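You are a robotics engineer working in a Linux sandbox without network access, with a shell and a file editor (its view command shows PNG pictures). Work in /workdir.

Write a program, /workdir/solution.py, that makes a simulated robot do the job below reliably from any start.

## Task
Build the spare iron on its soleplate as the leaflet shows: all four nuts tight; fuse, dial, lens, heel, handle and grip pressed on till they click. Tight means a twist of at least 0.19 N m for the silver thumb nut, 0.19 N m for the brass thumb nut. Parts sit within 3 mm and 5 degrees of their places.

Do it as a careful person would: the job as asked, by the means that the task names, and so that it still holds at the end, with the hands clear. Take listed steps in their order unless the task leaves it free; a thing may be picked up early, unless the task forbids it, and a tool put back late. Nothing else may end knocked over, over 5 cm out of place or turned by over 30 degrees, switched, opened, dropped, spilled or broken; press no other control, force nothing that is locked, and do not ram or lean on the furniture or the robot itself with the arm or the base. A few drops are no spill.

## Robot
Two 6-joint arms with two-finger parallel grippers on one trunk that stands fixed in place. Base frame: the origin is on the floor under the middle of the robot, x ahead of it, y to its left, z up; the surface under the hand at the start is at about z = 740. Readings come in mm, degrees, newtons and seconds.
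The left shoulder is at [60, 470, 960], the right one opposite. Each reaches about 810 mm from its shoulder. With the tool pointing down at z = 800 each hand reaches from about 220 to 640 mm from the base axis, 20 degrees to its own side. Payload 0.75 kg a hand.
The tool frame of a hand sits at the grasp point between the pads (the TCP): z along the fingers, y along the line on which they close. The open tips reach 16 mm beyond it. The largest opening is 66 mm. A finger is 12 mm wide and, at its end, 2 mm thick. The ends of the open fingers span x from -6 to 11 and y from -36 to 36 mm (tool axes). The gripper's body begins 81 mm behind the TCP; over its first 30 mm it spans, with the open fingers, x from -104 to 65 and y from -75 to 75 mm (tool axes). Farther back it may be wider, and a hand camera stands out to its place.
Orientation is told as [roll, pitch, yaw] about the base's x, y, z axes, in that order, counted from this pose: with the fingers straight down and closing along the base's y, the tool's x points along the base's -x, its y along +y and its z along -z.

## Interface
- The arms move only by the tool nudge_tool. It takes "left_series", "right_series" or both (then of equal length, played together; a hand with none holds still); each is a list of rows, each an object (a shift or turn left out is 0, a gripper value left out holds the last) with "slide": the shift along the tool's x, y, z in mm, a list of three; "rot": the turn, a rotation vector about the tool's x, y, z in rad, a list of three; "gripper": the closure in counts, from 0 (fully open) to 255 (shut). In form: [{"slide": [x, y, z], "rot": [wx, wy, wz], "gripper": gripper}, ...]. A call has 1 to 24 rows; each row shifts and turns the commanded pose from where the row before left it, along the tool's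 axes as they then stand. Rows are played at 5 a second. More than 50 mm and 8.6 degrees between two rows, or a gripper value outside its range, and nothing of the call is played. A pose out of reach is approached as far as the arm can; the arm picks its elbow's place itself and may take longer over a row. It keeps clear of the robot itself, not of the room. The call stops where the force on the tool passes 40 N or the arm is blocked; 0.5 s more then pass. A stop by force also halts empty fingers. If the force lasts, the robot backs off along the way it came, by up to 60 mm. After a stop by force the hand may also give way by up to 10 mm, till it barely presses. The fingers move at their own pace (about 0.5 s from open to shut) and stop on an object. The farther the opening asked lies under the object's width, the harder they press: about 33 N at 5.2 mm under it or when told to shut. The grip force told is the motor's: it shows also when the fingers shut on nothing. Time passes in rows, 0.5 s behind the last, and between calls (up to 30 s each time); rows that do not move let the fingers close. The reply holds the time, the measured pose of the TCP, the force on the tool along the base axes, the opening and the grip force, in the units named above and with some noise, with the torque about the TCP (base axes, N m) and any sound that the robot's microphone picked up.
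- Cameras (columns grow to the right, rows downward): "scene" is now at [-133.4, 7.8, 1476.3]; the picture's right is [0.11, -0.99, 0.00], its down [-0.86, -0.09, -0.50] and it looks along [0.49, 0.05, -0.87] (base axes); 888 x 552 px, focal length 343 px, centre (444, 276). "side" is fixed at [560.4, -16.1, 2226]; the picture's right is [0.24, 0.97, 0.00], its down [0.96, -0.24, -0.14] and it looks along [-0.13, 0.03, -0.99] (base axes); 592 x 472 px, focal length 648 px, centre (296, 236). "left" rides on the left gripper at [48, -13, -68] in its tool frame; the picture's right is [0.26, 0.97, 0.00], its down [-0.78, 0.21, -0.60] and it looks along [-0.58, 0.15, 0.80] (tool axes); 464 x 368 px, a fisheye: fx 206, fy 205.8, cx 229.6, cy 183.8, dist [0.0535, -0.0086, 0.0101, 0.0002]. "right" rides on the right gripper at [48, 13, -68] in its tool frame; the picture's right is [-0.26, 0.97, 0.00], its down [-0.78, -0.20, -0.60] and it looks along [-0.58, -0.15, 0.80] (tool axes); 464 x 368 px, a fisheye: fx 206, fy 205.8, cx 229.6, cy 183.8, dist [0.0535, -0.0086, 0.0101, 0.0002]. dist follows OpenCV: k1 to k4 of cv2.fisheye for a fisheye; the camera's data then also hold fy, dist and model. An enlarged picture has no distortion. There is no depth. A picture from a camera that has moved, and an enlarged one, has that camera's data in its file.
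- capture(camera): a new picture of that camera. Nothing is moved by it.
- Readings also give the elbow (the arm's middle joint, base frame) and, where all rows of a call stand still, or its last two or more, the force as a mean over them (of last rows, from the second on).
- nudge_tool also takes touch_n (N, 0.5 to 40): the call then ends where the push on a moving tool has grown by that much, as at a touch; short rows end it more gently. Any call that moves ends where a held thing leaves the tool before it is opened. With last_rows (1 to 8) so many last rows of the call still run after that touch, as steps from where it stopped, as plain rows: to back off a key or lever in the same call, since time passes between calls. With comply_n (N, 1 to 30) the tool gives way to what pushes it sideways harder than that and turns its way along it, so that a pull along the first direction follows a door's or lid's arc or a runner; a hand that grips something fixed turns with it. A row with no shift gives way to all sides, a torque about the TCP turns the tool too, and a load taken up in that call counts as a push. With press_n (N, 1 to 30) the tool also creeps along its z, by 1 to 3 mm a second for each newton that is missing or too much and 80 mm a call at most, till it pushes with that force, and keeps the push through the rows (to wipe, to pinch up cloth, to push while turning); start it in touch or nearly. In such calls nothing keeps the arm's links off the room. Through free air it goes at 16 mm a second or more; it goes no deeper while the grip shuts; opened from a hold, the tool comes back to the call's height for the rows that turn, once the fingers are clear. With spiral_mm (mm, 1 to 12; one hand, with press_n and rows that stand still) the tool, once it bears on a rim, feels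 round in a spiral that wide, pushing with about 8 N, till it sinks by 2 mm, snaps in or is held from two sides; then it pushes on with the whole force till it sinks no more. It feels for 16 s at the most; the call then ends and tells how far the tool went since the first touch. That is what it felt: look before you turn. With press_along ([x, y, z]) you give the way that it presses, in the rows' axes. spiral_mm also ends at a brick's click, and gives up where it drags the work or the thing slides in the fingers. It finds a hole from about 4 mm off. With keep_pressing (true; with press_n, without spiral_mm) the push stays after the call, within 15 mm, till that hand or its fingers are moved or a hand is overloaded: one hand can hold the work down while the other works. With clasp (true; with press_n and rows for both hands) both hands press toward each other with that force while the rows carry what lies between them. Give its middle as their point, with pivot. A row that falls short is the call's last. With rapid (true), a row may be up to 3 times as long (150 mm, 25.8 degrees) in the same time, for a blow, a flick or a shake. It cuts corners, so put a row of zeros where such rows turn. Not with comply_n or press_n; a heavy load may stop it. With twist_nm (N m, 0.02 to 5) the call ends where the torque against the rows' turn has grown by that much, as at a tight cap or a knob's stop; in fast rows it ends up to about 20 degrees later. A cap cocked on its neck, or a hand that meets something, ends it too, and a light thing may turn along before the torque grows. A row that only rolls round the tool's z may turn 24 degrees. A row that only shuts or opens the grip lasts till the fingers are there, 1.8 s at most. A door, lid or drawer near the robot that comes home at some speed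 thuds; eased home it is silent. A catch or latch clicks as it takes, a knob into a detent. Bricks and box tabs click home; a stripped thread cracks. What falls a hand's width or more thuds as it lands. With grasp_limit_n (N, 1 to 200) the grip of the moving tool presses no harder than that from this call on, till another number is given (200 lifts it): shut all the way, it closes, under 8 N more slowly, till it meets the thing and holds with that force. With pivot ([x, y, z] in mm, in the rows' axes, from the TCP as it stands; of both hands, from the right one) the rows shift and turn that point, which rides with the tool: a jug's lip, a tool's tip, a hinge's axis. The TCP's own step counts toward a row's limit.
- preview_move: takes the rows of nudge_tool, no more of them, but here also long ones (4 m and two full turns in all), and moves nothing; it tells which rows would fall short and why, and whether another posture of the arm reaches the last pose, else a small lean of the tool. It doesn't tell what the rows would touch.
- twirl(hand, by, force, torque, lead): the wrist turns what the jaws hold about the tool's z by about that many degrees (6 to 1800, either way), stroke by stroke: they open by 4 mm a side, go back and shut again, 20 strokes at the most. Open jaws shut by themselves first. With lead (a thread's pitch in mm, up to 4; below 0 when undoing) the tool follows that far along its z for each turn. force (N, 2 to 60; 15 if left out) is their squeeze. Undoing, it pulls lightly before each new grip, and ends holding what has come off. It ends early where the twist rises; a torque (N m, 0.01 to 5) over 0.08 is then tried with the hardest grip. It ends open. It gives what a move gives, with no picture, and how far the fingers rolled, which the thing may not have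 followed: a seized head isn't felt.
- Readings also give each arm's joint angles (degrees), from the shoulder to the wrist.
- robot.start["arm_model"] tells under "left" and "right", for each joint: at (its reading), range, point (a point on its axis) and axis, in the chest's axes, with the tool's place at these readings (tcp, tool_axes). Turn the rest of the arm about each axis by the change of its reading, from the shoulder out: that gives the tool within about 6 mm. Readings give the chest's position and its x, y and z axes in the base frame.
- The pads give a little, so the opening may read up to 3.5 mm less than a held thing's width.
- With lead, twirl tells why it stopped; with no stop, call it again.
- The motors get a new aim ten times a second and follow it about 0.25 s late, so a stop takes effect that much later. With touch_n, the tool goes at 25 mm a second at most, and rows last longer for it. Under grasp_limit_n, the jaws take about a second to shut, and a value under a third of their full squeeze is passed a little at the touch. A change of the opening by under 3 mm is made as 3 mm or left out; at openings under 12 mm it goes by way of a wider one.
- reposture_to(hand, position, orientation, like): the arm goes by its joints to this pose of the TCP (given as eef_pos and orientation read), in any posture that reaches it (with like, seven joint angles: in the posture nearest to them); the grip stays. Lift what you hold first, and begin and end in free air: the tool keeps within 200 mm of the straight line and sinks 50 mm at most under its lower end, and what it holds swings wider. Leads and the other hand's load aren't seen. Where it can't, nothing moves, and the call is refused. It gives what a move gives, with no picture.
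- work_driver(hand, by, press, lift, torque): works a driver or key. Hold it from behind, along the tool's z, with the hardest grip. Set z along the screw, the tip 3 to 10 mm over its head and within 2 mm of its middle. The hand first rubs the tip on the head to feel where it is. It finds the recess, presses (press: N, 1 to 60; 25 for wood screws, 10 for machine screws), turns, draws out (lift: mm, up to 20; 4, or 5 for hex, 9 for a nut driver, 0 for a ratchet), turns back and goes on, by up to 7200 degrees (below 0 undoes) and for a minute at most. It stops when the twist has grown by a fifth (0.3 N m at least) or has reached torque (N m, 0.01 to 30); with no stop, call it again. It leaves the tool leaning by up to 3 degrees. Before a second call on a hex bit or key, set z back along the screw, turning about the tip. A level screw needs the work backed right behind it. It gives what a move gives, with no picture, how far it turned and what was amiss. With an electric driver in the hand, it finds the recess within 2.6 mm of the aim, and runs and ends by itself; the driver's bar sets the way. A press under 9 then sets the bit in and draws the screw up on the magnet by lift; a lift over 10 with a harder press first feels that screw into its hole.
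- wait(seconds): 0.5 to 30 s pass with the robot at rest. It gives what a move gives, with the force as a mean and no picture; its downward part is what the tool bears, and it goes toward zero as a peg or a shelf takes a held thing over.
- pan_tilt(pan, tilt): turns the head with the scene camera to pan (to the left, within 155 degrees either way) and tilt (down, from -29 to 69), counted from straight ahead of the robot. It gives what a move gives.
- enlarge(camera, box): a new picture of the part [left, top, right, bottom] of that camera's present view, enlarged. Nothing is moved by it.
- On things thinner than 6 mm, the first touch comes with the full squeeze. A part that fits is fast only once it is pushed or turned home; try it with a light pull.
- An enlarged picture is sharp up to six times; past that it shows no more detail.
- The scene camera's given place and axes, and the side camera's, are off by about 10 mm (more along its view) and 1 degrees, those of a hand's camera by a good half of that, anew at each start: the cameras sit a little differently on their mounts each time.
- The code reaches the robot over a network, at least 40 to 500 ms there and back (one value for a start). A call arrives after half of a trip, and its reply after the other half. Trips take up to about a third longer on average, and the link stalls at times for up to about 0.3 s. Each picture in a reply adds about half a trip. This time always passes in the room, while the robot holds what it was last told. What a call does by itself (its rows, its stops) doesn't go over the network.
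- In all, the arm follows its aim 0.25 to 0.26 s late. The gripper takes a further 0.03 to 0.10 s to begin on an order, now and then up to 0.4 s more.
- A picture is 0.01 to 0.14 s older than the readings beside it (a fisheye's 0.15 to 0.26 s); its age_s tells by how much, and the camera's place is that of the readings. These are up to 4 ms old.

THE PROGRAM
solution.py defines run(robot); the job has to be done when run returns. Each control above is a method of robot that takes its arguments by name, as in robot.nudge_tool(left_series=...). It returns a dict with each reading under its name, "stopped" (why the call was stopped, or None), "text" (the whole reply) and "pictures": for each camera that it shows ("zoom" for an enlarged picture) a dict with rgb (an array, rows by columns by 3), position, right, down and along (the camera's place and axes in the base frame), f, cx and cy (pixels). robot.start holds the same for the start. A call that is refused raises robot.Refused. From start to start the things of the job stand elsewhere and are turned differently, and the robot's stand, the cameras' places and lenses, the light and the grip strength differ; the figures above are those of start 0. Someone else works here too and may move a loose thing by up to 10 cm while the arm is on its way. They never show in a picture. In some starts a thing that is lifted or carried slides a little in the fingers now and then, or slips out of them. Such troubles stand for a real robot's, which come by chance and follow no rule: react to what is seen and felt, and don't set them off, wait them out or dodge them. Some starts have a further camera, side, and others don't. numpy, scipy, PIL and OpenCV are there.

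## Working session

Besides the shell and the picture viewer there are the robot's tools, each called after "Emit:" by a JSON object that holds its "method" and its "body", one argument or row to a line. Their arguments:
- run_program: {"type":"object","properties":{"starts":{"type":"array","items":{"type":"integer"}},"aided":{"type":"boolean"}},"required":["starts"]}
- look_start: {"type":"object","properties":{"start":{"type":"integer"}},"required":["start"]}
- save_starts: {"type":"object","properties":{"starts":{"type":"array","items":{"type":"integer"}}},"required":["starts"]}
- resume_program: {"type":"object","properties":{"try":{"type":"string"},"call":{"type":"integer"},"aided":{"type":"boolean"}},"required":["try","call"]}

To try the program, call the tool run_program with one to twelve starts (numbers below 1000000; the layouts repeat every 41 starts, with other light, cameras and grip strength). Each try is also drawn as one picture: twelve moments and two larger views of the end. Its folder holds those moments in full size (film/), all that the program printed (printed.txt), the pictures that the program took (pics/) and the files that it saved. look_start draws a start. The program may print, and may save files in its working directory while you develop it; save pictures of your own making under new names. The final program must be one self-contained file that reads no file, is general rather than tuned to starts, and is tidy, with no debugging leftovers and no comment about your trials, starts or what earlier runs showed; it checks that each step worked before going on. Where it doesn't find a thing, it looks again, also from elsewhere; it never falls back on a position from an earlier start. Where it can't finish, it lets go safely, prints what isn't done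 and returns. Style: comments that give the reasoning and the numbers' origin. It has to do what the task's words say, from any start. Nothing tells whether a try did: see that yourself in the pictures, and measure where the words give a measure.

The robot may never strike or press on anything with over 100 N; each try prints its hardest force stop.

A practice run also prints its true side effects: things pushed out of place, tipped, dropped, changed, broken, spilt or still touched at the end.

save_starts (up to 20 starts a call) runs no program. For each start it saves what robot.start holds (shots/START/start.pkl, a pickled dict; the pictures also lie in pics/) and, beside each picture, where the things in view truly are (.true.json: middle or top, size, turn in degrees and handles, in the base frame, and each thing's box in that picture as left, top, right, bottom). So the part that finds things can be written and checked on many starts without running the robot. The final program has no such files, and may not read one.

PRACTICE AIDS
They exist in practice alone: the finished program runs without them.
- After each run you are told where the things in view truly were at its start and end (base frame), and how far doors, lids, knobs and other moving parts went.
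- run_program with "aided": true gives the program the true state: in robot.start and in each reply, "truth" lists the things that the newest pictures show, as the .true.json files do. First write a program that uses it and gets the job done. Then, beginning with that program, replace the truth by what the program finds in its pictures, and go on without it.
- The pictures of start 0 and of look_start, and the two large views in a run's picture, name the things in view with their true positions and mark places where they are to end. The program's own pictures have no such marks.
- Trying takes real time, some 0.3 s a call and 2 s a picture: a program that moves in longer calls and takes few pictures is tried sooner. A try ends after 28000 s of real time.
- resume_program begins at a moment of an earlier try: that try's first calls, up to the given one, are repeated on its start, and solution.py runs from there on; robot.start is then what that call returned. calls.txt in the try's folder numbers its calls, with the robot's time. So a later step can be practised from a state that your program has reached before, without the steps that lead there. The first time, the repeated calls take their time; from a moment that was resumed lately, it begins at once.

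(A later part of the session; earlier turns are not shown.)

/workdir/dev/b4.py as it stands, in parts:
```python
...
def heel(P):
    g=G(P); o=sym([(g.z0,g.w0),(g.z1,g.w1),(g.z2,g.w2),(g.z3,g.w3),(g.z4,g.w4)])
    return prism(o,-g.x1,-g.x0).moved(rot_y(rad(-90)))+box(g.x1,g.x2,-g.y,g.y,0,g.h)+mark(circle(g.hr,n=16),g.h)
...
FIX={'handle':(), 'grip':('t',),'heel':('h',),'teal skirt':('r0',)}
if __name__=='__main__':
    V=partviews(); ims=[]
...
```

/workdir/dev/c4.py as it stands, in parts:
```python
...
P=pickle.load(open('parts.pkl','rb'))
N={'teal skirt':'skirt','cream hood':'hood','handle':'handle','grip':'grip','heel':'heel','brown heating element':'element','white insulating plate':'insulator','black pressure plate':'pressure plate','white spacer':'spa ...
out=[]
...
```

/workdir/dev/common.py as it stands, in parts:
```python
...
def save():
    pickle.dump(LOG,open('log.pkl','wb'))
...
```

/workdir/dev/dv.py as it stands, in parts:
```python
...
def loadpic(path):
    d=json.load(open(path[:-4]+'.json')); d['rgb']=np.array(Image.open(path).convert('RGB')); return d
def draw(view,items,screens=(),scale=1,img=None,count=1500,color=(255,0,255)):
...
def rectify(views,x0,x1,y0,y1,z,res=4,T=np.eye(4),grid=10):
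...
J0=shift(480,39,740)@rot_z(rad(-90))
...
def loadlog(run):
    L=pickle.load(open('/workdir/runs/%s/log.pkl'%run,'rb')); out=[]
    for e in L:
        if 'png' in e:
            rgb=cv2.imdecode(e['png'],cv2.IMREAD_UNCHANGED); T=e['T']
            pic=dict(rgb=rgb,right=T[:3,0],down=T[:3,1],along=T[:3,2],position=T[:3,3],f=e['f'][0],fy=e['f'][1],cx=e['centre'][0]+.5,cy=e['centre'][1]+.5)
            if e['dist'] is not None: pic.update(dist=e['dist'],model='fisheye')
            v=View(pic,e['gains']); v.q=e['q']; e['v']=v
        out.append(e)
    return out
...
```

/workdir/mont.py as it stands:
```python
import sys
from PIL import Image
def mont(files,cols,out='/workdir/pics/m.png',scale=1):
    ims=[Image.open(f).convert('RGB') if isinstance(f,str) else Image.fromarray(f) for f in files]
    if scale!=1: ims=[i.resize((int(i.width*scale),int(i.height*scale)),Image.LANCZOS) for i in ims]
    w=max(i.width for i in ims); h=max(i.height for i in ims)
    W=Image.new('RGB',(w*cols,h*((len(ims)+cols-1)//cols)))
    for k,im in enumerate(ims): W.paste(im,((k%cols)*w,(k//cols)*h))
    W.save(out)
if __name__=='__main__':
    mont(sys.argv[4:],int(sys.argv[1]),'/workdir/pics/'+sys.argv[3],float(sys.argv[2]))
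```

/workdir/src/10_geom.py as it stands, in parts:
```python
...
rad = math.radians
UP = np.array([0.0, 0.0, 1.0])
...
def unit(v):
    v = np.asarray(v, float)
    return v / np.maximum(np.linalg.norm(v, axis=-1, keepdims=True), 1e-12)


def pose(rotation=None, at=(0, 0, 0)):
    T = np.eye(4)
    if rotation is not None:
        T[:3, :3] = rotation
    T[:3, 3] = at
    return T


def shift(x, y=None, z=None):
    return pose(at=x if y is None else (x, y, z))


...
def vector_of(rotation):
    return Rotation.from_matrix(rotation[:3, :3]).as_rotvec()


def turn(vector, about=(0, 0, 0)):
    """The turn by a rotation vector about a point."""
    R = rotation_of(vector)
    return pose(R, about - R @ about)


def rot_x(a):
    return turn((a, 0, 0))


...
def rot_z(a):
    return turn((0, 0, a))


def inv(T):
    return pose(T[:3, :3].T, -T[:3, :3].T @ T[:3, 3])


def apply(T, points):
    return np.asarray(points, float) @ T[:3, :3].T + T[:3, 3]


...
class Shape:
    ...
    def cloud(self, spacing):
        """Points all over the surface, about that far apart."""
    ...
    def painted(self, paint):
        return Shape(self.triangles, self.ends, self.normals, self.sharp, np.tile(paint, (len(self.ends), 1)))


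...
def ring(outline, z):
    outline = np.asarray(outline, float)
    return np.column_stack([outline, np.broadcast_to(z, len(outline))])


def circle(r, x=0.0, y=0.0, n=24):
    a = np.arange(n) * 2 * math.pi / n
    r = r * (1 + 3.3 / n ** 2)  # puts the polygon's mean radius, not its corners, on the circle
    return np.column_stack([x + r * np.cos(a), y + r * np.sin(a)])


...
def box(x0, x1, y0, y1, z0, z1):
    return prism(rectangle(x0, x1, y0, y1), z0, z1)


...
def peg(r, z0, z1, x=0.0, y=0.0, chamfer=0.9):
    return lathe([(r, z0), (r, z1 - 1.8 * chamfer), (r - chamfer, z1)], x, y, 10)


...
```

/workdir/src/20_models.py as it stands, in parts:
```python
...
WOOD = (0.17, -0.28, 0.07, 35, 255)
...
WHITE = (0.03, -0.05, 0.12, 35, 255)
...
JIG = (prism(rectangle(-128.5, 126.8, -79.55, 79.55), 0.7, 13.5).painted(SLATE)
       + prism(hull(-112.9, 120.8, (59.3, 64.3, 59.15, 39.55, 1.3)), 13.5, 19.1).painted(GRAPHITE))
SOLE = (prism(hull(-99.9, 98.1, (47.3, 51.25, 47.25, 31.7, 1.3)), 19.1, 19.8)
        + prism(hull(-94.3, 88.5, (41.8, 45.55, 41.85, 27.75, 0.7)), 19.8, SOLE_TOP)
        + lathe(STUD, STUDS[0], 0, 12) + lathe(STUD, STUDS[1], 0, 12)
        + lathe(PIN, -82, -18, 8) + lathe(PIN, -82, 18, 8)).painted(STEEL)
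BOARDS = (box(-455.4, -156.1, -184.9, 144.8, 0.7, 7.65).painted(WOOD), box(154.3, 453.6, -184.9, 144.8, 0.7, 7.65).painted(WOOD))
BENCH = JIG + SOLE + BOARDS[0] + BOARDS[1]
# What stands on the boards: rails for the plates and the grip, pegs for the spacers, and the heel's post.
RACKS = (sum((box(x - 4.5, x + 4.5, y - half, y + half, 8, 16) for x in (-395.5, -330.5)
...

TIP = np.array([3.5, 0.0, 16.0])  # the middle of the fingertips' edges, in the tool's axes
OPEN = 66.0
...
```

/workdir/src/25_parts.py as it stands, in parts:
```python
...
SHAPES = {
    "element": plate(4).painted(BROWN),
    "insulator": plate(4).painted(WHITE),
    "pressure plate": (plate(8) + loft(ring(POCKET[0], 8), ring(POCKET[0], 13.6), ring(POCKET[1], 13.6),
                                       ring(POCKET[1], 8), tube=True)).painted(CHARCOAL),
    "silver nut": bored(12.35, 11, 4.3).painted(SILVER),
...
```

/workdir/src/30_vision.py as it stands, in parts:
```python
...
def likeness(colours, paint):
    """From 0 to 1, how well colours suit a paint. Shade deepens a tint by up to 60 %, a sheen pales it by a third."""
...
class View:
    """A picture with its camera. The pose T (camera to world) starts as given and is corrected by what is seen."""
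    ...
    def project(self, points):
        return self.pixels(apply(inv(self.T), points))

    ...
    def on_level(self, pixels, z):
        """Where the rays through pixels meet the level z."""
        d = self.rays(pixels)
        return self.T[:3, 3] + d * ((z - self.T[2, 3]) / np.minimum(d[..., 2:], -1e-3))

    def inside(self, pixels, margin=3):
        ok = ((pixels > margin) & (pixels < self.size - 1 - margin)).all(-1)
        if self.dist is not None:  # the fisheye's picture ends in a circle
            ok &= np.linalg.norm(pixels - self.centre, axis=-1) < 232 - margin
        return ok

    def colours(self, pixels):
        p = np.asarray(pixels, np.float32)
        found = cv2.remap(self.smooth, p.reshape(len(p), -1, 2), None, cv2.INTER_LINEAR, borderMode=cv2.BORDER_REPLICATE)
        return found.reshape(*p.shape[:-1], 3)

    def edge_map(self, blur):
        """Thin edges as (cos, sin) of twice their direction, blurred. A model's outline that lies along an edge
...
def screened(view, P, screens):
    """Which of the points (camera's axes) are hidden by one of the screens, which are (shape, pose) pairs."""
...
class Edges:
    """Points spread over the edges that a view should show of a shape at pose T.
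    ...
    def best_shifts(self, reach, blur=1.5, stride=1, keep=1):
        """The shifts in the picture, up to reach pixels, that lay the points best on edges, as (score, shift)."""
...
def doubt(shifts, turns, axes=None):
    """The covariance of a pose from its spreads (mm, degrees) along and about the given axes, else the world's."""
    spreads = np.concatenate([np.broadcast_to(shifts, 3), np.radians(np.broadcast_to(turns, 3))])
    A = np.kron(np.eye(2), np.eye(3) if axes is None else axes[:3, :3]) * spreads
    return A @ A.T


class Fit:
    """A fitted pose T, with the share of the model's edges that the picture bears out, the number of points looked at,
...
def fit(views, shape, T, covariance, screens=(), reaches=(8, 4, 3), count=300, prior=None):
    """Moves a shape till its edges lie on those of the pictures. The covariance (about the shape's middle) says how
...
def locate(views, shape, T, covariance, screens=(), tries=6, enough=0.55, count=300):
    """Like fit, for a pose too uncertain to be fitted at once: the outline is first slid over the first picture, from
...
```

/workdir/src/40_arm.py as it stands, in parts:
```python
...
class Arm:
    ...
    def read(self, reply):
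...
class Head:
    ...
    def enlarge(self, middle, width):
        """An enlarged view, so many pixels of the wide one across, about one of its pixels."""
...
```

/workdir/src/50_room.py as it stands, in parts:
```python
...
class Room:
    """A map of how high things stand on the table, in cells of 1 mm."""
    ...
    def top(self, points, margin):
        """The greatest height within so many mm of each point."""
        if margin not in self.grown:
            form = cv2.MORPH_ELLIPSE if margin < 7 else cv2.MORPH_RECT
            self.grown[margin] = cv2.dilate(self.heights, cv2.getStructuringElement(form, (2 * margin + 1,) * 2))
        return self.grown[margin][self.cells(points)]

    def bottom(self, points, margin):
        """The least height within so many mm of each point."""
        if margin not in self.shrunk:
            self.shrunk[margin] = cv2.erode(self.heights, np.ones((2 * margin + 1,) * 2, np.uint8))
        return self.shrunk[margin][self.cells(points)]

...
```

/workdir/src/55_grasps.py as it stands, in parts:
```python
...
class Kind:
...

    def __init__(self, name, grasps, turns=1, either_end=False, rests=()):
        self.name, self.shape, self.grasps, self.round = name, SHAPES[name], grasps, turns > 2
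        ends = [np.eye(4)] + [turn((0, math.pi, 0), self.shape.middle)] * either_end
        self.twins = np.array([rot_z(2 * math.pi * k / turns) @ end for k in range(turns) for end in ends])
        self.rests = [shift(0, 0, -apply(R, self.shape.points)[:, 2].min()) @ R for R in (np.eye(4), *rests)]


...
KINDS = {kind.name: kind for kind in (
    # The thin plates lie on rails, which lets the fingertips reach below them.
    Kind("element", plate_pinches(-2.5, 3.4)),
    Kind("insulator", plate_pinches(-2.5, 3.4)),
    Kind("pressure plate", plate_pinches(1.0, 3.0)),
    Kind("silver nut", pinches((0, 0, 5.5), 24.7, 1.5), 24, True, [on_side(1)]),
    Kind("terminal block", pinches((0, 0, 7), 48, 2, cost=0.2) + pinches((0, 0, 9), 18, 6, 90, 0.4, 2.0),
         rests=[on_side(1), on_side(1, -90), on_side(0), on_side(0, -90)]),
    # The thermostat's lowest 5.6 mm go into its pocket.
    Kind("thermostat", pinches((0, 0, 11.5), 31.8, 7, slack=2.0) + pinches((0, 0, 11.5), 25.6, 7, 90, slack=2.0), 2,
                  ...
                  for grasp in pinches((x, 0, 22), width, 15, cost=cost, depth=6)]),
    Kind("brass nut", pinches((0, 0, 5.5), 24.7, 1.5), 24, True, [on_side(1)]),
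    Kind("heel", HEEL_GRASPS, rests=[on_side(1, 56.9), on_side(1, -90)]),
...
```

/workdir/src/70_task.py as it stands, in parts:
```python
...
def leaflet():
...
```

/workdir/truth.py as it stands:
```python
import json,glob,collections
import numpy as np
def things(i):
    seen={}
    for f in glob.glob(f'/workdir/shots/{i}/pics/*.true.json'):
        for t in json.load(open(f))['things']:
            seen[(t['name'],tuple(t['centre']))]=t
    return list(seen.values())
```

View /workdir/pics/q2.png

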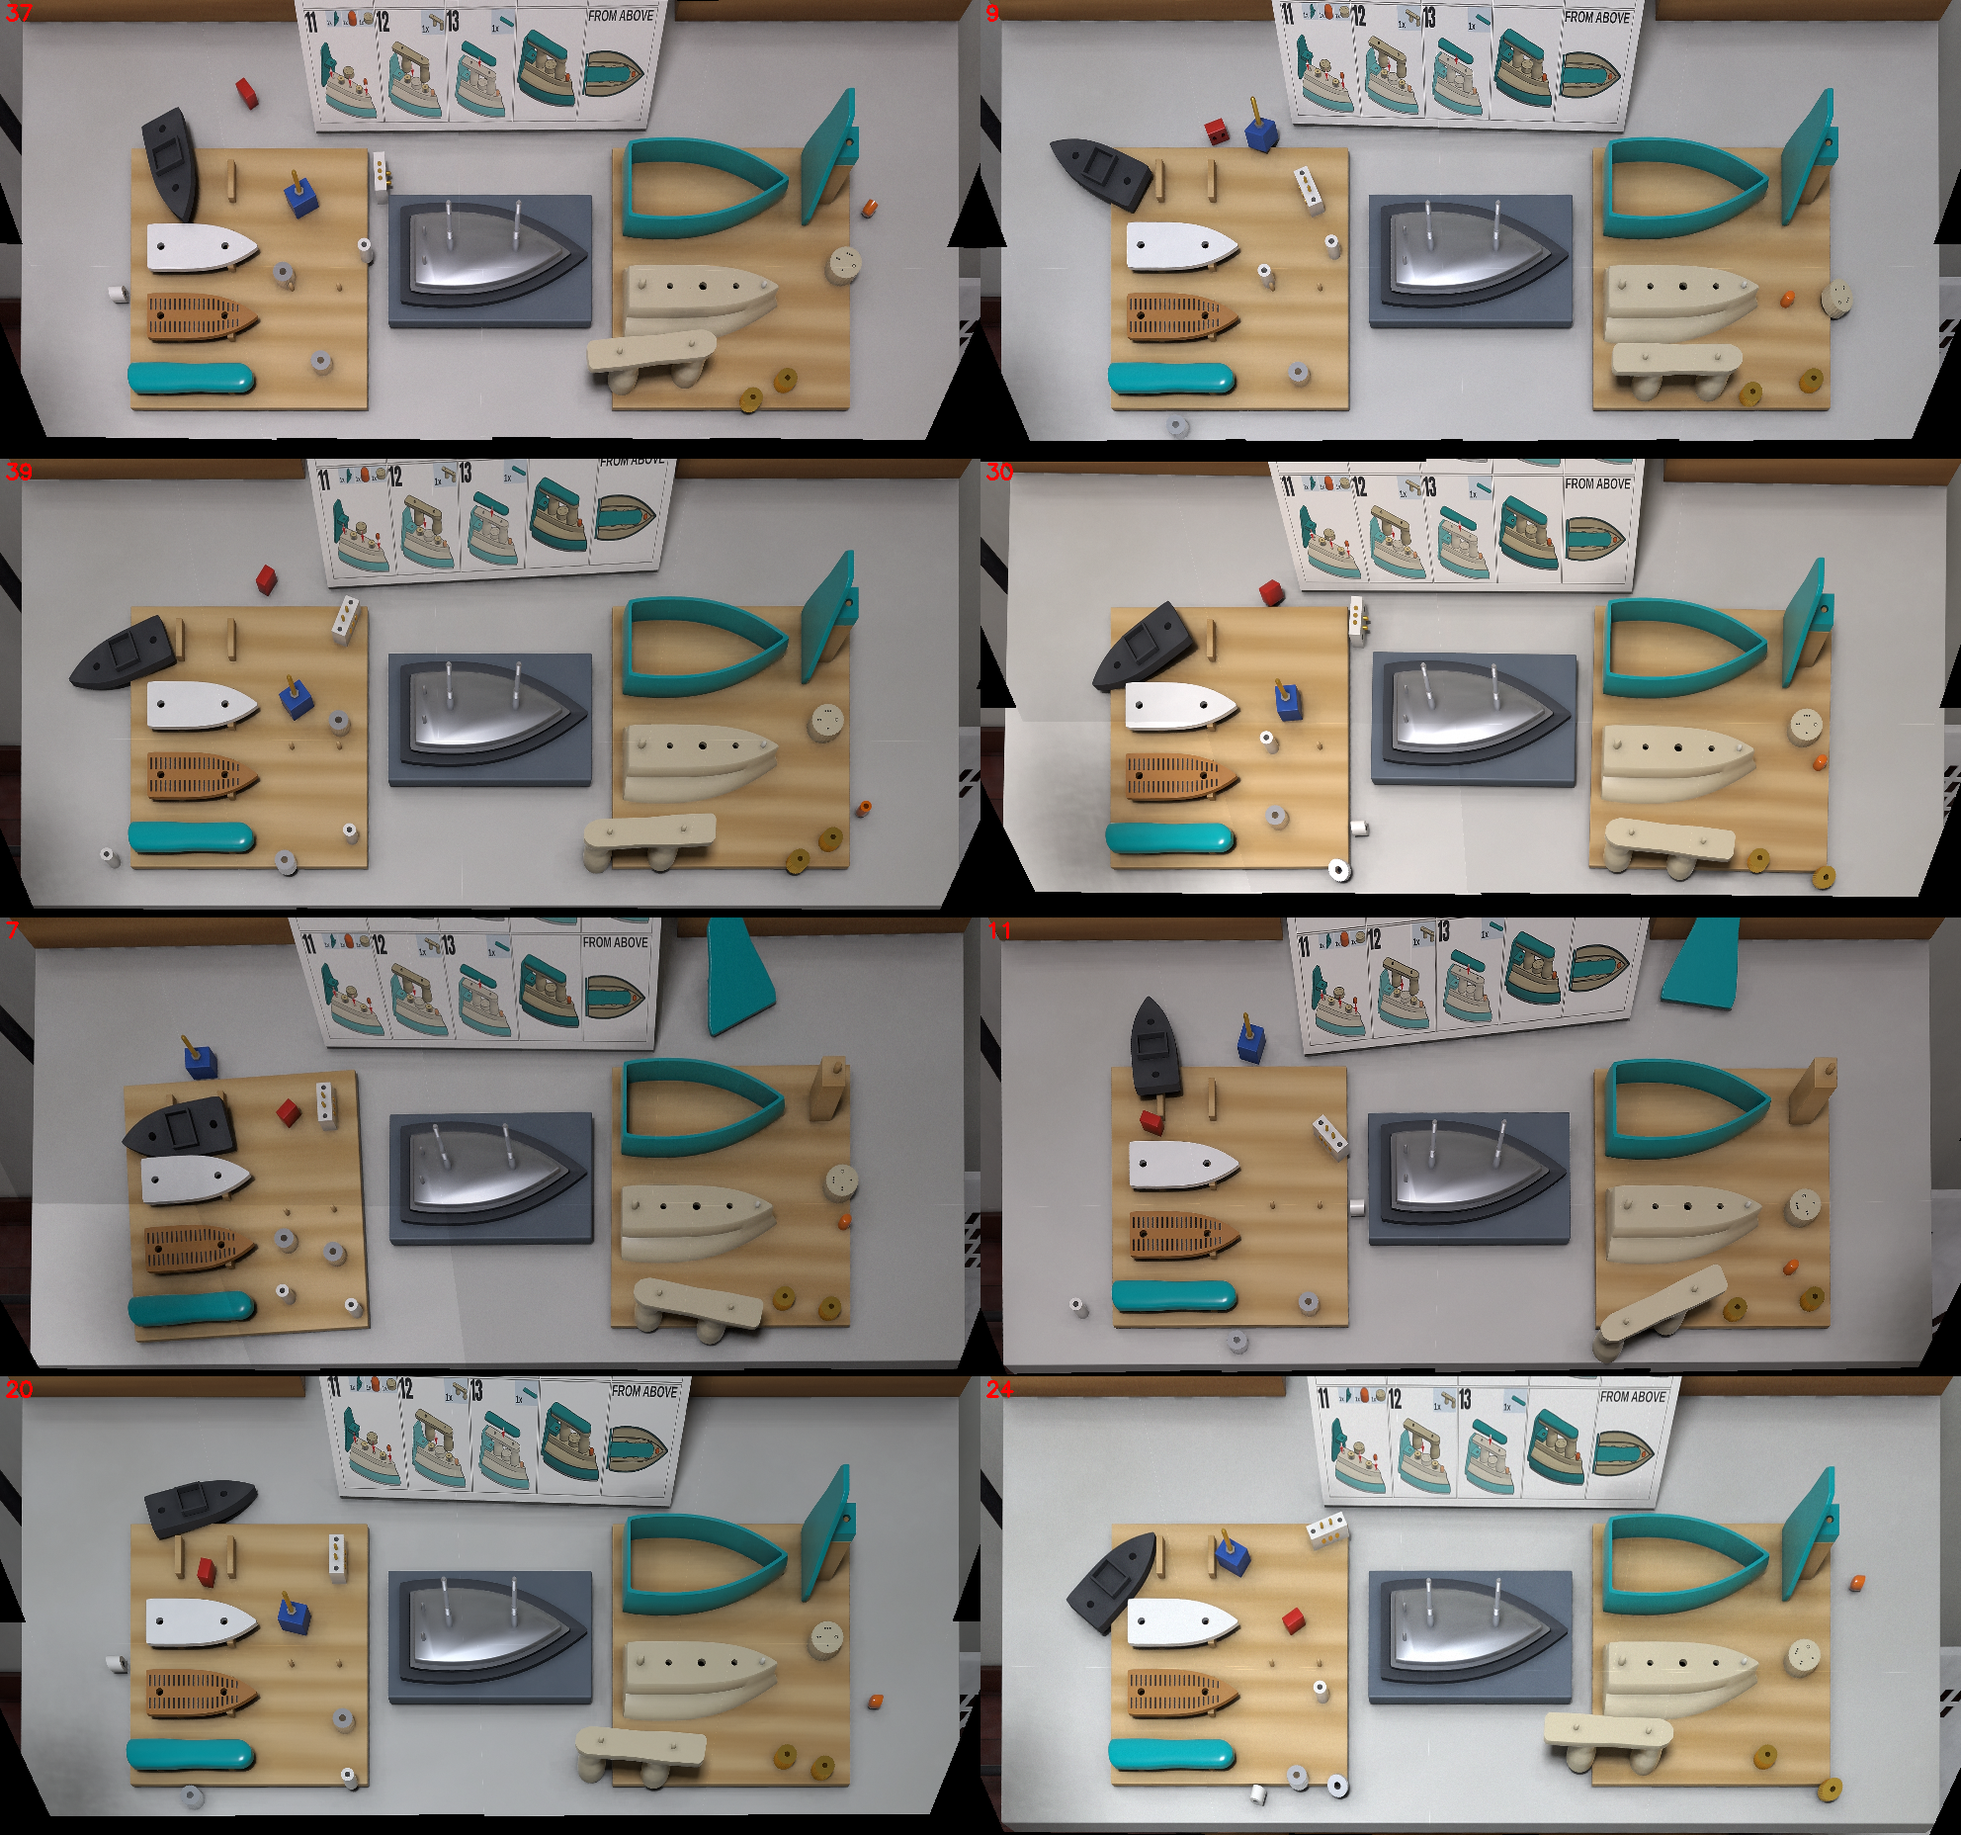

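```bash
cd /workdir && export OMP_NUM_THREADS=1 OPENBLAS_NUM_THREADS=1; cat > dev/d2.py <<'EOF'
exec(open('/workdir/dev/dv.py').read())
ims=[]
for s in (0,33,8):
    L=loadlog('011_start%d'%s); v=L[0]['v']
    p=v.project(np.array([0,250,130.])).astype(int); x0,y0=max(p[0]-150,0),max(p[1]-90,0)
    print(s,x0,y0,v.T[:3,3])
    im=cv2.resize(v.rgb[y0:y0+180,x0:x0+300],None,fx=3,fy=3,interpolation=cv2.INTER_CUBIC); ims.append(im)
v=View(loadpic('/workdir/start0/pics/000_side.png')); C=pickle.load(open('/workdir/dev/cam005.pkl','rb')); v.T=inv(J0)@C['side']
import glob
r=loadpic('/workdir/runs/005_start0/pics/000_side.png'); v=View(r); v.T=inv(J0)@C['side']; print(v.T[:3,3])
ims.append(rectify([v],-300,300,100,460,0,res=1.5,grid=50))
Image.fromarray(np.vstack([np.hstack(ims[:2]),np.hstack(ims[2:])])).save('/workdir/pics/q3.png')
EOF
python3 dev/d2.py
```

```text
0 281 96 [  40.68 -608.78  760.49]
33 294 88 [ -14.39 -654.46  754.45]
8 309 97 [ -53.3  -611.44  761.47]
[  57.57   79.23 1474.99]
```

View /workdir/pics/q3.png

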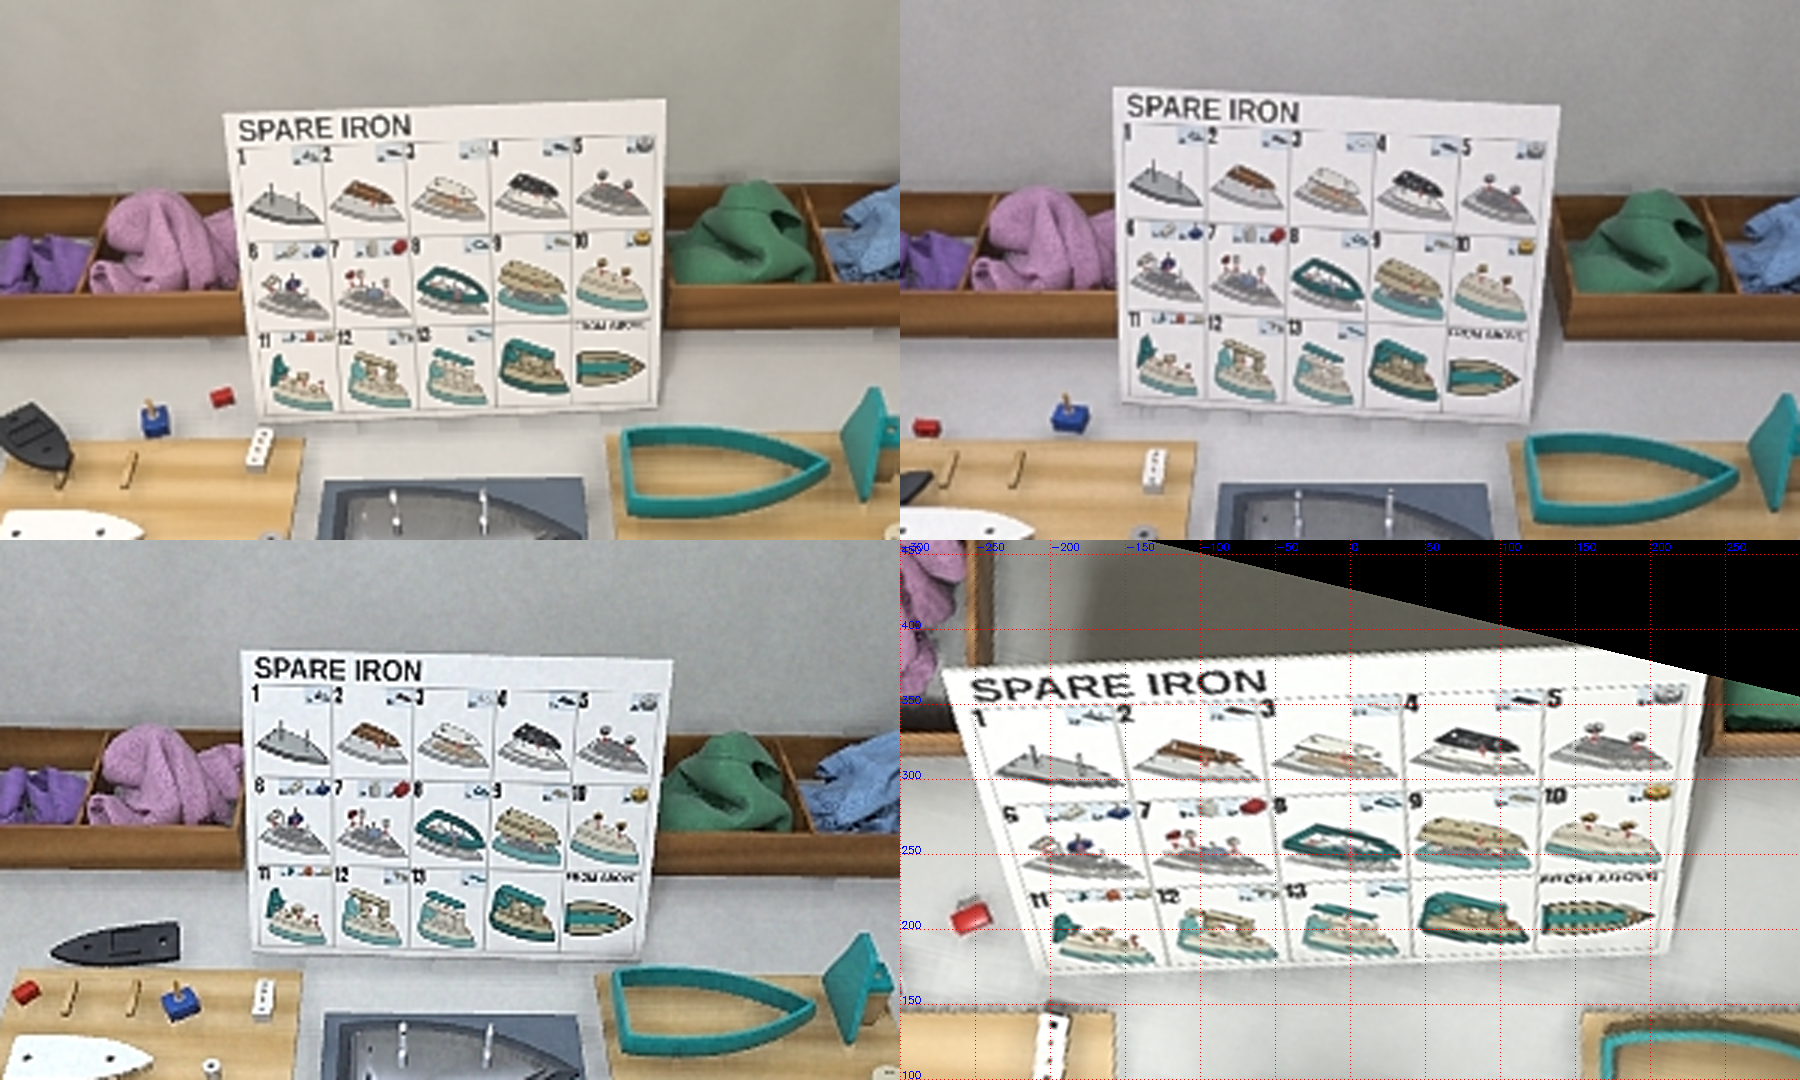

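```bash
cd /workdir && export OMP_NUM_THREADS=1 OPENBLAS_NUM_THREADS=1; cat > dev/d3.py <<'EOF'
exec(open('/workdir/dev/dv.py').read())
ims=[]
for s in (33,20,11):
    L=loadlog('011_start%d'%s)
    tiles=[e['v'] for e in L if e['tag'].startswith('tile')]
    a=rectify(tiles,-420,-170,-185,135,16,res=2.5,grid=10); b=rectify(tiles,380,470,-185,135,56.2,res=2.5,grid=10)
    ims.append(np.hstack([a,b]))
Image.fromarray(np.hstack([ims[0],ims[2]])).save('/workdir/pics/q4.png')
EOF
python3 dev/d3.py
```

```text
(no output)
```

View /workdir/pics/q4.png

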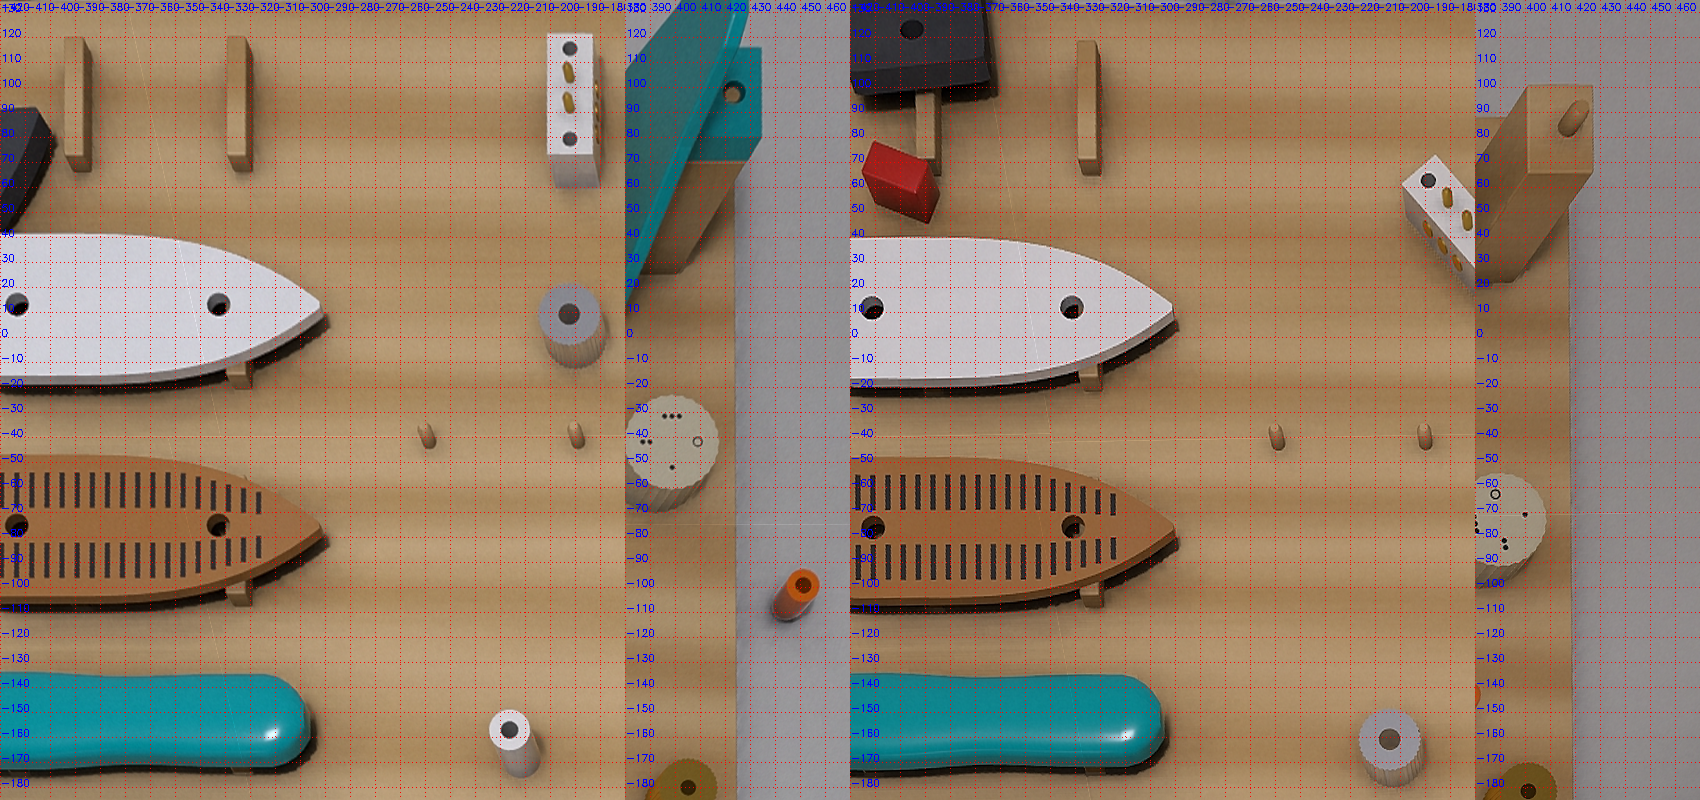

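```bash
cd /workdir && export OMP_NUM_THREADS=1 OPENBLAS_NUM_THREADS=1; python3 - <<'EOF'
p='/workdir/src/20_models.py'; s=open(p).read()
a=s.index('# What stands on the boards'); b=s.index('TIP = np.array')
s=s[:a]+'''# What stands on the boards: rails for the grip and the plates, and the heel's post; pegs for the spacers and the heel.
RAILS = [box(x - 4, x + 4, y - half, y + half, 8, 16) for x in (-390.7, -325.3)
         for y, half in ((-155.5, 16), (-78.5, 23.5), (9, 23.5), (96, 23.5))]
RACKS = sum(RAILS[1:], RAILS[0]).painted(WOOD), box(403.5, 429.5, 72, 107, 8, 56.2).painted(WOOD)
HEEL_POST = np.array([419.2, 89.4, 56.2])
PEGS = peg(2.7, 8, 16, -250.5, -35) + peg(2.7, 8, 16, -190.5, -35), peg(3.5, 56.2, 63, *HEEL_POST[:2])
TABLE = (-600, 600, -232, 313)
# Behind the table's free part stand trays of cloths, and between them an A3 leaflet leans back by 30 degrees.
TRAYS = box(-700, 700, 313, 345, 0, 70) + box(-700, 700, 345, 480, 0, 150)
LEAFLET = box(-210, 210, 0, 1, 0, 297).moved(rot_x(rad(-30))).painted(WHITE)

'''+s[b:]
open(p,'w').write(s)
p='/workdir/src/55_grasps.py'; s=open(p).read()
open(p,'w').write(s)
EOF
cat > src/60_survey.py <<'EOF'


# ---------------------------------------------------------------------------------------------------------------------
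# Finding the parts
# ---------------------------------------------------------------------------------------------------------------------

def plan_view(views, low, high, scale=1.7):
    """Joins views taken from one place into a picture that looks straight down, at scale pixels to a mm of table."""
    eye = views[0].T[:3, 3]
    xs, ys = np.arange(low[0], high[0], 1 / scale), np.arange(high[1], low[1], -1 / scale)
    total, weights = np.zeros((len(ys), len(xs), 3), np.float32), np.full((len(ys), len(xs)), 1e-6, np.float32)
    for view in views:
        # Pixels are worked out on a coarse grid and interpolated. Views fade out toward their borders, hiding seams.
        X, Y = np.meshgrid(*(np.linspace(a[0] - 0.5 * d + 0.5 * d * len(a) / n, a[-1] + 0.5 * d - 0.5 * d * len(a) / n, n)
                             for a, d, n in ((xs, 1 / scale, len(xs) // 4), (ys, -1 / scale, len(ys) // 4))))
        p = view.project(np.dstack([X, Y, 0 * X])).astype(np.float32)
        fade = np.clip(np.minimum(p, view.size - 1 - p).min(2) / 40, 0, 1).astype(np.float32) * view.inside(p, 1)
        p, fade = (cv2.resize(a, weights.shape[::-1]) for a in (p, fade))
        total += cv2.remap(view.rgb, p, None, cv2.INTER_CUBIC, borderMode=cv2.BORDER_REPLICATE) * fade[..., None]
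        weights += fade
    joined = View({"rgb": np.rint(total / weights[..., None]).astype(np.uint8), "position": eye, "right": (1, 0, 0),
                   "down": (0, -1, 0), "along": (0, 0, -1), "f": scale * eye[2], "cx": (eye[0] - xs[0]) * scale + 0.5,
                   "cy": (ys[0] - eye[1]) * scale + 0.5}, views[0].gains)
    joined.seen = weights > 0.3
    return joined


def paint_over(image, view, shape, T, value, shrink=1, grow=0):
    """Fills a shape's silhouette in an image that is so many times smaller than the view."""
    corners = np.rint(view.project(apply(T, shape.triangles)) / shrink).clip(-3e4, 3e4).astype(np.int32)
    for triangle in corners:
        cv2.fillConvexPoly(image, triangle, value)
    if grow:
        cv2.polylines(image, list(corners), True, value, 2 * grow)


def spot_evidence(view, kind, T, screens=()):
    """Adds up how much darker than their surroundings a part's holes and dots are. Each that is not counts against."""
    evidence = 0.0
    for middle, normal, radius in kind.spots:
        at = apply(T, middle)
        facing = T[:3, :3] @ normal @ unit(view.T[:3, 3] - at)
        if facing > 0.2 and not screened(view, apply(inv(view.T), [at]), screens)[0]:
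            inner, outer = (view.colours(view.project(apply(T, middle + ring(circle(r, n=12), 0)))[None])[0].sum(1)
                            for r in (0.45 * radius, 1.3 * radius + 0.7))
            evidence += np.clip(1 - inner.mean() / (np.median(outer) + 10), 0, 0.4) / 0.2 - 1
    return evidence


class Part:
    def __init__(self, kind, T, room):
        self.kind, self.name, self.shape = kind, kind.name, kind.shape
        self.lay(T, room)

    def lay(self, T, room, stray=2.5):
        """Notes where the part lies. On flat ground its height and tilt are known far better than on an edge."""
        self.T, points = T, self.points(T)
        flat = room.top(points, 5).max() - room.bottom(points, 5).min() < 1
        self.doubt = doubt((stray, stray, 0.7), (2, 2, 6)) if flat else doubt((stray, stray, 2.5), (7, 7, 6))

    def points(self, T=None):
        return apply(self.T if T is None else T, self.shape.points)

    def middle(self):
        return apply(self.T, self.shape.middle)


class Search:
    """Looks for parts in a plan view: where their paint meets unexplained edges, their outlines are tried."""
    SHRINK = 2

    def __init__(self, view, scene, screens=()):
        self.view, self.scene, self.screens = view, scene, [*scene.screens(), *screens]
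        self.colours = np.ascontiguousarray(view.smooth[::self.SHRINK, ::self.SHRINK])
        self.edges = np.linalg.norm(view.edge_map(1.5), axis=2)[::self.SHRINK, ::self.SHRINK]
        self.per_mm = view.f[0] / view.T[2, 3] / self.SHRINK
        self.open = np.zeros(self.edges.shape, np.float32)
        paint_over(self.open, view, box(*TABLE, 0, 20), np.eye(4), 1, self.SHRINK)
        self.open *= cv2.erode(view.seen[::self.SHRINK, ::self.SHRINK].astype(np.float32), np.ones((9, 9)))
        paint_over(self.open, view, JIG + SOLE, np.eye(4), 0.25, self.SHRINK, 2)
        for shape, T in [(LEAFLET, scene.leaflet), *((part.shape, part.T) for part in scene.parts), *screens]:
            paint_over(self.open, view, shape, T, 0, self.SHRINK, 2)
        for shape, T in (*zip(BOARDS + RACKS + PEGS, scene.boards * 3), (box(*TABLE, -25, 0), np.eye(4))):
            for p in Edges(view, shape, T, count=3000).p:
                cv2.circle(self.edges, np.rint(p / self.SHRINK).astype(int), 2, 0, -1)

    def leads(self, kind, count):
        """Pixels at which a part of this kind may lie, the likeliest first."""
        paint = kind.shape.paints[0]
        like = likeness(self.colours, paint.astype(np.float32)) * self.open
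        if np.hypot(*paint[:2]) < 0.1 and paint[4] > 200:  # as grey as the table, so only its edges tell
            like = cv2.dilate(like, np.ones((3, 3))) * self.edges * self.open
        radius = kind.shape.radius * self.per_mm
        score = cv2.GaussianBlur(like, (0, 0), 0.55 * radius) - 0.7 * cv2.blur(like, (int(5 * radius),) * 2)
        for _ in range(count):
            y, x = np.unravel_index(score.argmax(), score.shape)
            if score[y, x] < 0.01:
                return
            yield np.array([x, y], float) * self.SHRINK
            cv2.circle(score, (int(x), int(y)), int(1.2 * radius), -1, -1)

    def seated(self, shape, T):
        """Slides a pose along the line of sight to the lowest place at which the part does not sink into the ground."""
        points, ground = apply(T, shape.cloud(shape.radius // 12 + 2)), self.scene.ground
        ray = apply(T, shape.middle) - self.view.T[:3, 3]
        rise = -points[:, 2].min()
        for _ in range(8):
            moved = points + ray * rise / ray[2]
            sunk = (ground.bottom(moved, 2) - moved[:, 2]).max()
            if sunk < 0.3:
                break
            rise += min(sunk, 8)
        return shift(ray * rise / ray[2]) @ T

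    def poses_at(self, kind, pixel, tilt):
        """Poses worth trying at a pixel: each way to lie at each heading, and each tilted to eight sides if asked."""
        shape, at = kind.shape, self.view.on_level(pixel, 15)
        leans = [turn(tilt * np.array([math.cos(a), math.sin(a), 0])) for a in np.arange(8) * math.pi / 4] if tilt else [np.eye(4)]
        for rest in kind.rests:
            spun = kind.round and abs(rest[2, 2]) > 0.99
            stride = (10 if shape.radius > 40 else 15) * (2 if tilt else 1)
            for heading, lean in itertools.product([0] if spun else range(0, 360, stride), leans):
                yield self.seated(shape, shift(at) @ lean @ rot_z(rad(heading)) @ pose(rest[:3, :3]) @ shift(-shape.middle))
        post = self.scene.boards[1] @ shift(HEEL_POST)
        if kind.name == "heel" and np.linalg.norm(self.view.project(post[:3, 3]) - pixel) < 60 * self.per_mm * self.SHRINK:
            yield from (post @ rot_z(rad(heading)) for heading in range(0, 360, 10))

    def try_at(self, kind, pixel, tilt=0.0):
        """The best fit of a kind of part near a pixel."""
        view, shape, tried = self.view, kind.shape, []
        reach = (0.6 * shape.radius + 6) * self.per_mm * self.SHRINK
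        for T in self.poses_at(kind, pixel, tilt):
            edges = Edges(view, shape, T, count=140)
            if len(edges) > 15:
                for score, slid in edges.best_shifts(reach, *((3.0, 2) if shape.radius > 40 else (1.5, 1)), keep=2):
                    middle = apply(T, shape.middle)
                    tried.append((score, shift(view.on_level(view.project(middle) + slid, middle[2]) - middle) @ T))
        best = Fit(np.eye(4))
        for _, T in sorted(tried, key=lambda pair: -pair[0])[:8]:
            found = fit([view], shape, T, doubt((4, 4, 1), 8), self.screens, (9, 5, 3) if shape.radius > 40 else (4, 3))
            found.merit += 0.5 * spot_evidence(view, kind, found.T, self.screens)
            best = max(best, found, key=lambda candidate: candidate.merit)
        return best

    def find(self, kind, wanted):
        """Adds up to so many parts of a kind to the scene, and returns how many."""
        fits, pixels = [], []
        for pixel in self.leads(kind, 4 + 2 * wanted):
            fits.append(self.try_at(kind, pixel))
            pixels.append(pixel)
            if sum(found.support > SURE for found in fits) >= wanted:
                break
        for k in np.argsort([-found.merit for found in fits])[:wanted + 1]:
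            if sum(found.support > SURE for found in fits) < wanted and fits[k].support <= SURE:
                tilted = self.try_at(kind, pixels[k], rad(14 if kind.shape.radius > 40 else 30))
                fits[k] = max(fits[k], tilted, key=lambda candidate: candidate.merit)
        parts = []
        for found in sorted(fits, key=lambda candidate: -candidate.merit):
            part = Part(kind, self.seated(kind.shape, found.T), self.scene.ground)
            part.found = found
            apart = all(np.linalg.norm(part.middle() - other.middle()) > kind.shape.radius for other in parts)
            if len(parts) < wanted and found.support > LIKELY and apart:
                parts.append(part)
                self.screens.append((part.shape, part.T))
                paint_over(self.open, self.view, part.shape, part.T, 0, self.SHRINK, 2)
        self.scene.parts += parts
        return len(parts)


LIKELY, SURE = 0.36, 0.55


class Scene:
    """What stands where on the table."""

    def __init__(self, head):
        self.head, self.parts = head, []
        head.find_bench()
        view = self.overview()
        # The boards are loose, and may have been pushed askew. The camera's pose is fitted to all, then each to it.
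        self.boards = [np.eye(4), np.eye(4)]
        for _ in range(2):
            self.bench = sum((shape.moved(T) for shape, T in zip(BOARDS, self.boards)), JIG + SOLE)
            found = fit([view], self.bench, np.eye(4), doubt(4, 0.4), count=1500)
            view.T, head.wide.T = inv(found.T) @ view.T, inv(found.T) @ head.wide.T
            self.boards = [locate([view], shape, T, doubt((4, 4, 0.01), (0.001, 0.001, 1.5)), tries=4, enough=0.6).T
                           for shape, T in zip(BOARDS, self.boards)]
        self.bench = sum((shape.moved(T) for shape, T in zip(BOARDS, self.boards)), JIG + SOLE)
        self.leaflet = max((locate([head.wide, view], LEAFLET, shift(0, 182, 0) @ rot_z(rad(heading)),
                                   doubt((30, 12, 0.1), (0.1, 0.1, 2)), tries=1, enough=0.6) for heading in range(-9, 10, 3)),
                           key=lambda candidate: candidate.support).T
        self.ground = Room([(JIG + SOLE, np.eye(4)), *zip(BOARDS + RACKS, self.boards * 2)])
        self.fixed = Room([(TRAYS, np.eye(4)), (LEAFLET, self.leaflet), *zip(PEGS, self.boards)], self.ground)
        self.view = view

    def overview(self, low=(-610, -240), high=(610, 390)):
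        """A plan view of a part of the table, from enlarged tiles of the head camera's picture."""
        wide, width = self.head.wide, 160  # 5.5 times enlarged
        grid = np.dstack(np.meshgrid(*np.linspace(low, high, 40).T, [0])).reshape(-1, 3)
        p = np.clip(wide.project(grid), 0, wide.size)
        tile = wide.size * width / wide.size[0]
        tiles = []
        for y in spread_over(p[:, 1], tile[1]):
            row = p[abs(p[:, 1] - y) < tile[1] / 2 + 3]
            tiles += [self.head.enlarge(np.array([x, y]), width) for x in spread_over(row[:, 0], tile[0])]
        return plan_view(tiles, low, high)

    def room(self, without=None):
        return Room([(part.shape, part.T) for part in self.parts if part is not without], self.fixed)

    def screens(self, without=None):
        return [(part.shape, part.T) for part in self.parts if part is not without] + list(zip(RACKS, self.boards))


def spread_over(values, width, overlap=6):
    """The middles of as few overlapping stretches of that width as cover the values."""
    low, high = values.min(), values.max()
    count = math.ceil((high - low - overlap) / (width - overlap))
    return np.linspace(low + width / 2, high - width / 2, count) if count > 1 else [(low + high) / 2]
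EOF
python3 - <<'EOF'
p='/workdir/src/55_grasps.py'; s=open(p).read()
s=s.replace('''    def __init__(self, name, grasps, turns=1, either_end=False, rests=()):
        self.name, self.shape, self.grasps, self.round = name, SHAPES[name], grasps, turns > 2
''','''    def __init__(self, name, grasps, turns=1, either_end=False, rests=()):
        self.name, self.shape, self.grasps, self.round = name, SHAPES[name], grasps, turns > 2
        self.spots = [(np.array([x, y, z]), UP if z else -UP, r) for x, y, z, r in SPOTS.get(name, ())]
''')
open(p,'w').write(s)
p='/workdir/src/25_parts.py'; s=open(p).read()
s+='''# Dark spots (x, y, z, radius) on the top or, at z = 0, the bottom, by which to tell poses whose outlines are alike.
SPOTS = {"fuse": [(0, -6, 0, 2.5), (0, 6, 0, 2.5)], "lens": [(0, 0, 0, 3)],
         "dial": [(x, y, 12, 1.1) for x, y in ((0, -10.8), (-9.4, 0), (-12.2, 0), (-2.9, 10.8), (0, 10.8), (2.9, 10.8))]}
'''
open(p,'w').write(s)
EOF
cat > dev/d4.py <<'EOF'
exec(open('/workdir/dev/dv.py').read())
from truth import things
NAMES={'brown heating element':'element','white insulating plate':'insulator','black pressure plate':'pressure plate','white spacer':'spacer','blue thermostat':'thermostat','white terminal block':'terminal block','teal skirt':'skirt','cream hood':'hood','silver thumb nut':'silver nut','red fuse':'fuse','brass thumb nut':'brass nut','heat dial':'dial','orange lamp lens':'lens'}
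class FakeHead:
    def __init__(s,L):
        s.wide=L[0]['v']; s.tiles=[e['v'] for e in L if e['tag'].startswith('tile')]
    def find_bench(s): pass
def offline(run):
    L=loadlog(run); h=FakeHead(L)
    class S(Scene):
        def overview(s,low=(-610,-240),high=(610,390)): return plan_view(h.tiles,low,high)
    return S(h)
ORDER=[('skirt',1),('grip',1),('heel',1),('element',1),('pressure plate',1),('insulator',1),('handle',1),('hood',1),('thermostat',1),('fuse',1),('lens',1),('brass nut',2),('dial',1),('terminal block',1),('silver nut',2),('spacer',2)]
if __name__=='__main__':
  for s in sys.argv[1:]:
    t=time.time(); sc=offline('011_start%s'%s)
    print('start',s,'scene %.1fs'%(time.time()-t),[np.r_[apply(T,b.middle)[:2]-b.middle[:2],np.degrees(vector_of(T)[2])].round(1) for T,b in zip(sc.boards,BOARDS)],sc.leaflet[:2,3].round(),np.degrees(vector_of(sc.leaflet)[2]).round(1))
    S=Search(sc.view,sc); txt=[]
    for n,c in ORDER:
        t=time.time(); k=S.find(KINDS[n],c)
        txt.append('%s %s %.1fs'%(n,' '.join('%.2f'%p.found.support for p in sc.parts if p.name==n)+' MISSING'*(c-k),time.time()-t))
    print('   '+' | '.join(txt))
    img=draw(sc.view,[(p.shape,p.T) for p in sc.parts]+[(LEAFLET,sc.leaflet)]+list(zip(RACKS,sc.boards)),count=700); img=draw(sc.view,[(sc.bench,np.eye(4))],sc.screens(),img=img,color=(255,0,0),count=3000)
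    Image.fromarray(img).save('/workdir/pics/sv_%s.png'%s)
    pickle.dump(([(p.name,p.T) for p in sc.parts],sc.boards,sc.leaflet),open('/workdir/dev/sv_%s.pkl'%s,'wb'))
EOF
python3 dev/d4.py 33
```

```text
start 33 scene 2.7s [array([ 0. , -0.1,  0. ]), array([-0. , -0.1,  0. ])] [-27. 204.] -4.1Traceback (most recent call last):
  File "/workdir/dev/d4.py", line 18, in <module>
    S=Search(sc.view,sc); txt=[]
  File "/workdir/src/60_survey.py", line 85, in __init__
    cv2.circle(self.edges, np.rint(p / self.SHRINK).astype(int), 2, 0, -1)
    ~~~~~~~~~~^^^^^^^^^^^^^^^^^^^^^^^^^^^^^^^^^^^^^^^^^^^^^^^^^^^^^^^^^^^^
cv2.error: OpenCV(4.12.0) :-1: error: (-5:Bad argument) in function 'circle'
> Overload resolution failed:
>  - Layout of the output array img is incompatible with cv::Mat
>  - Expected Ptr<cv::UMat> for argument 'img'
```

```bash
cd /workdir && export OMP_NUM_THREADS=1 OPENBLAS_NUM_THREADS=1; sed -i 's/self.edges = np.linalg.norm(view.edge_map(1.5), axis=2)\[::self.SHRINK, ::self.SHRINK\]/self.edges = np.linalg.norm(view.edge_map(1.5)[::self.SHRINK, ::self.SHRINK], axis=2)/' src/60_survey.py; python3 dev/d4.py 33
```

```text
start 33 scene 2.6s [array([ 0. , -0.1,  0. ]), array([-0. , -0.1,  0. ])] [-27. 204.] -4.1
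   skirt 0.69 0.7s | grip 0.87 0.6s | heel 0.74 0.6s | element 0.84 0.3s | pressure plate 0.75 0.3s | insulator 0.43 3.0s | handle  MISSING 3.3s | hood 0.63 0.5s | thermostat 0.65 0.4s | fuse 0.63 0.4s | lens 0.70 0.2s | brass nut 0.80 0.79 0.3s | dial  MISSING 2.0s | terminal block 0.71 2.1s | silver nut 0.73 0.48 1.5s | spacer 0.82 MISSING 1.4s
```

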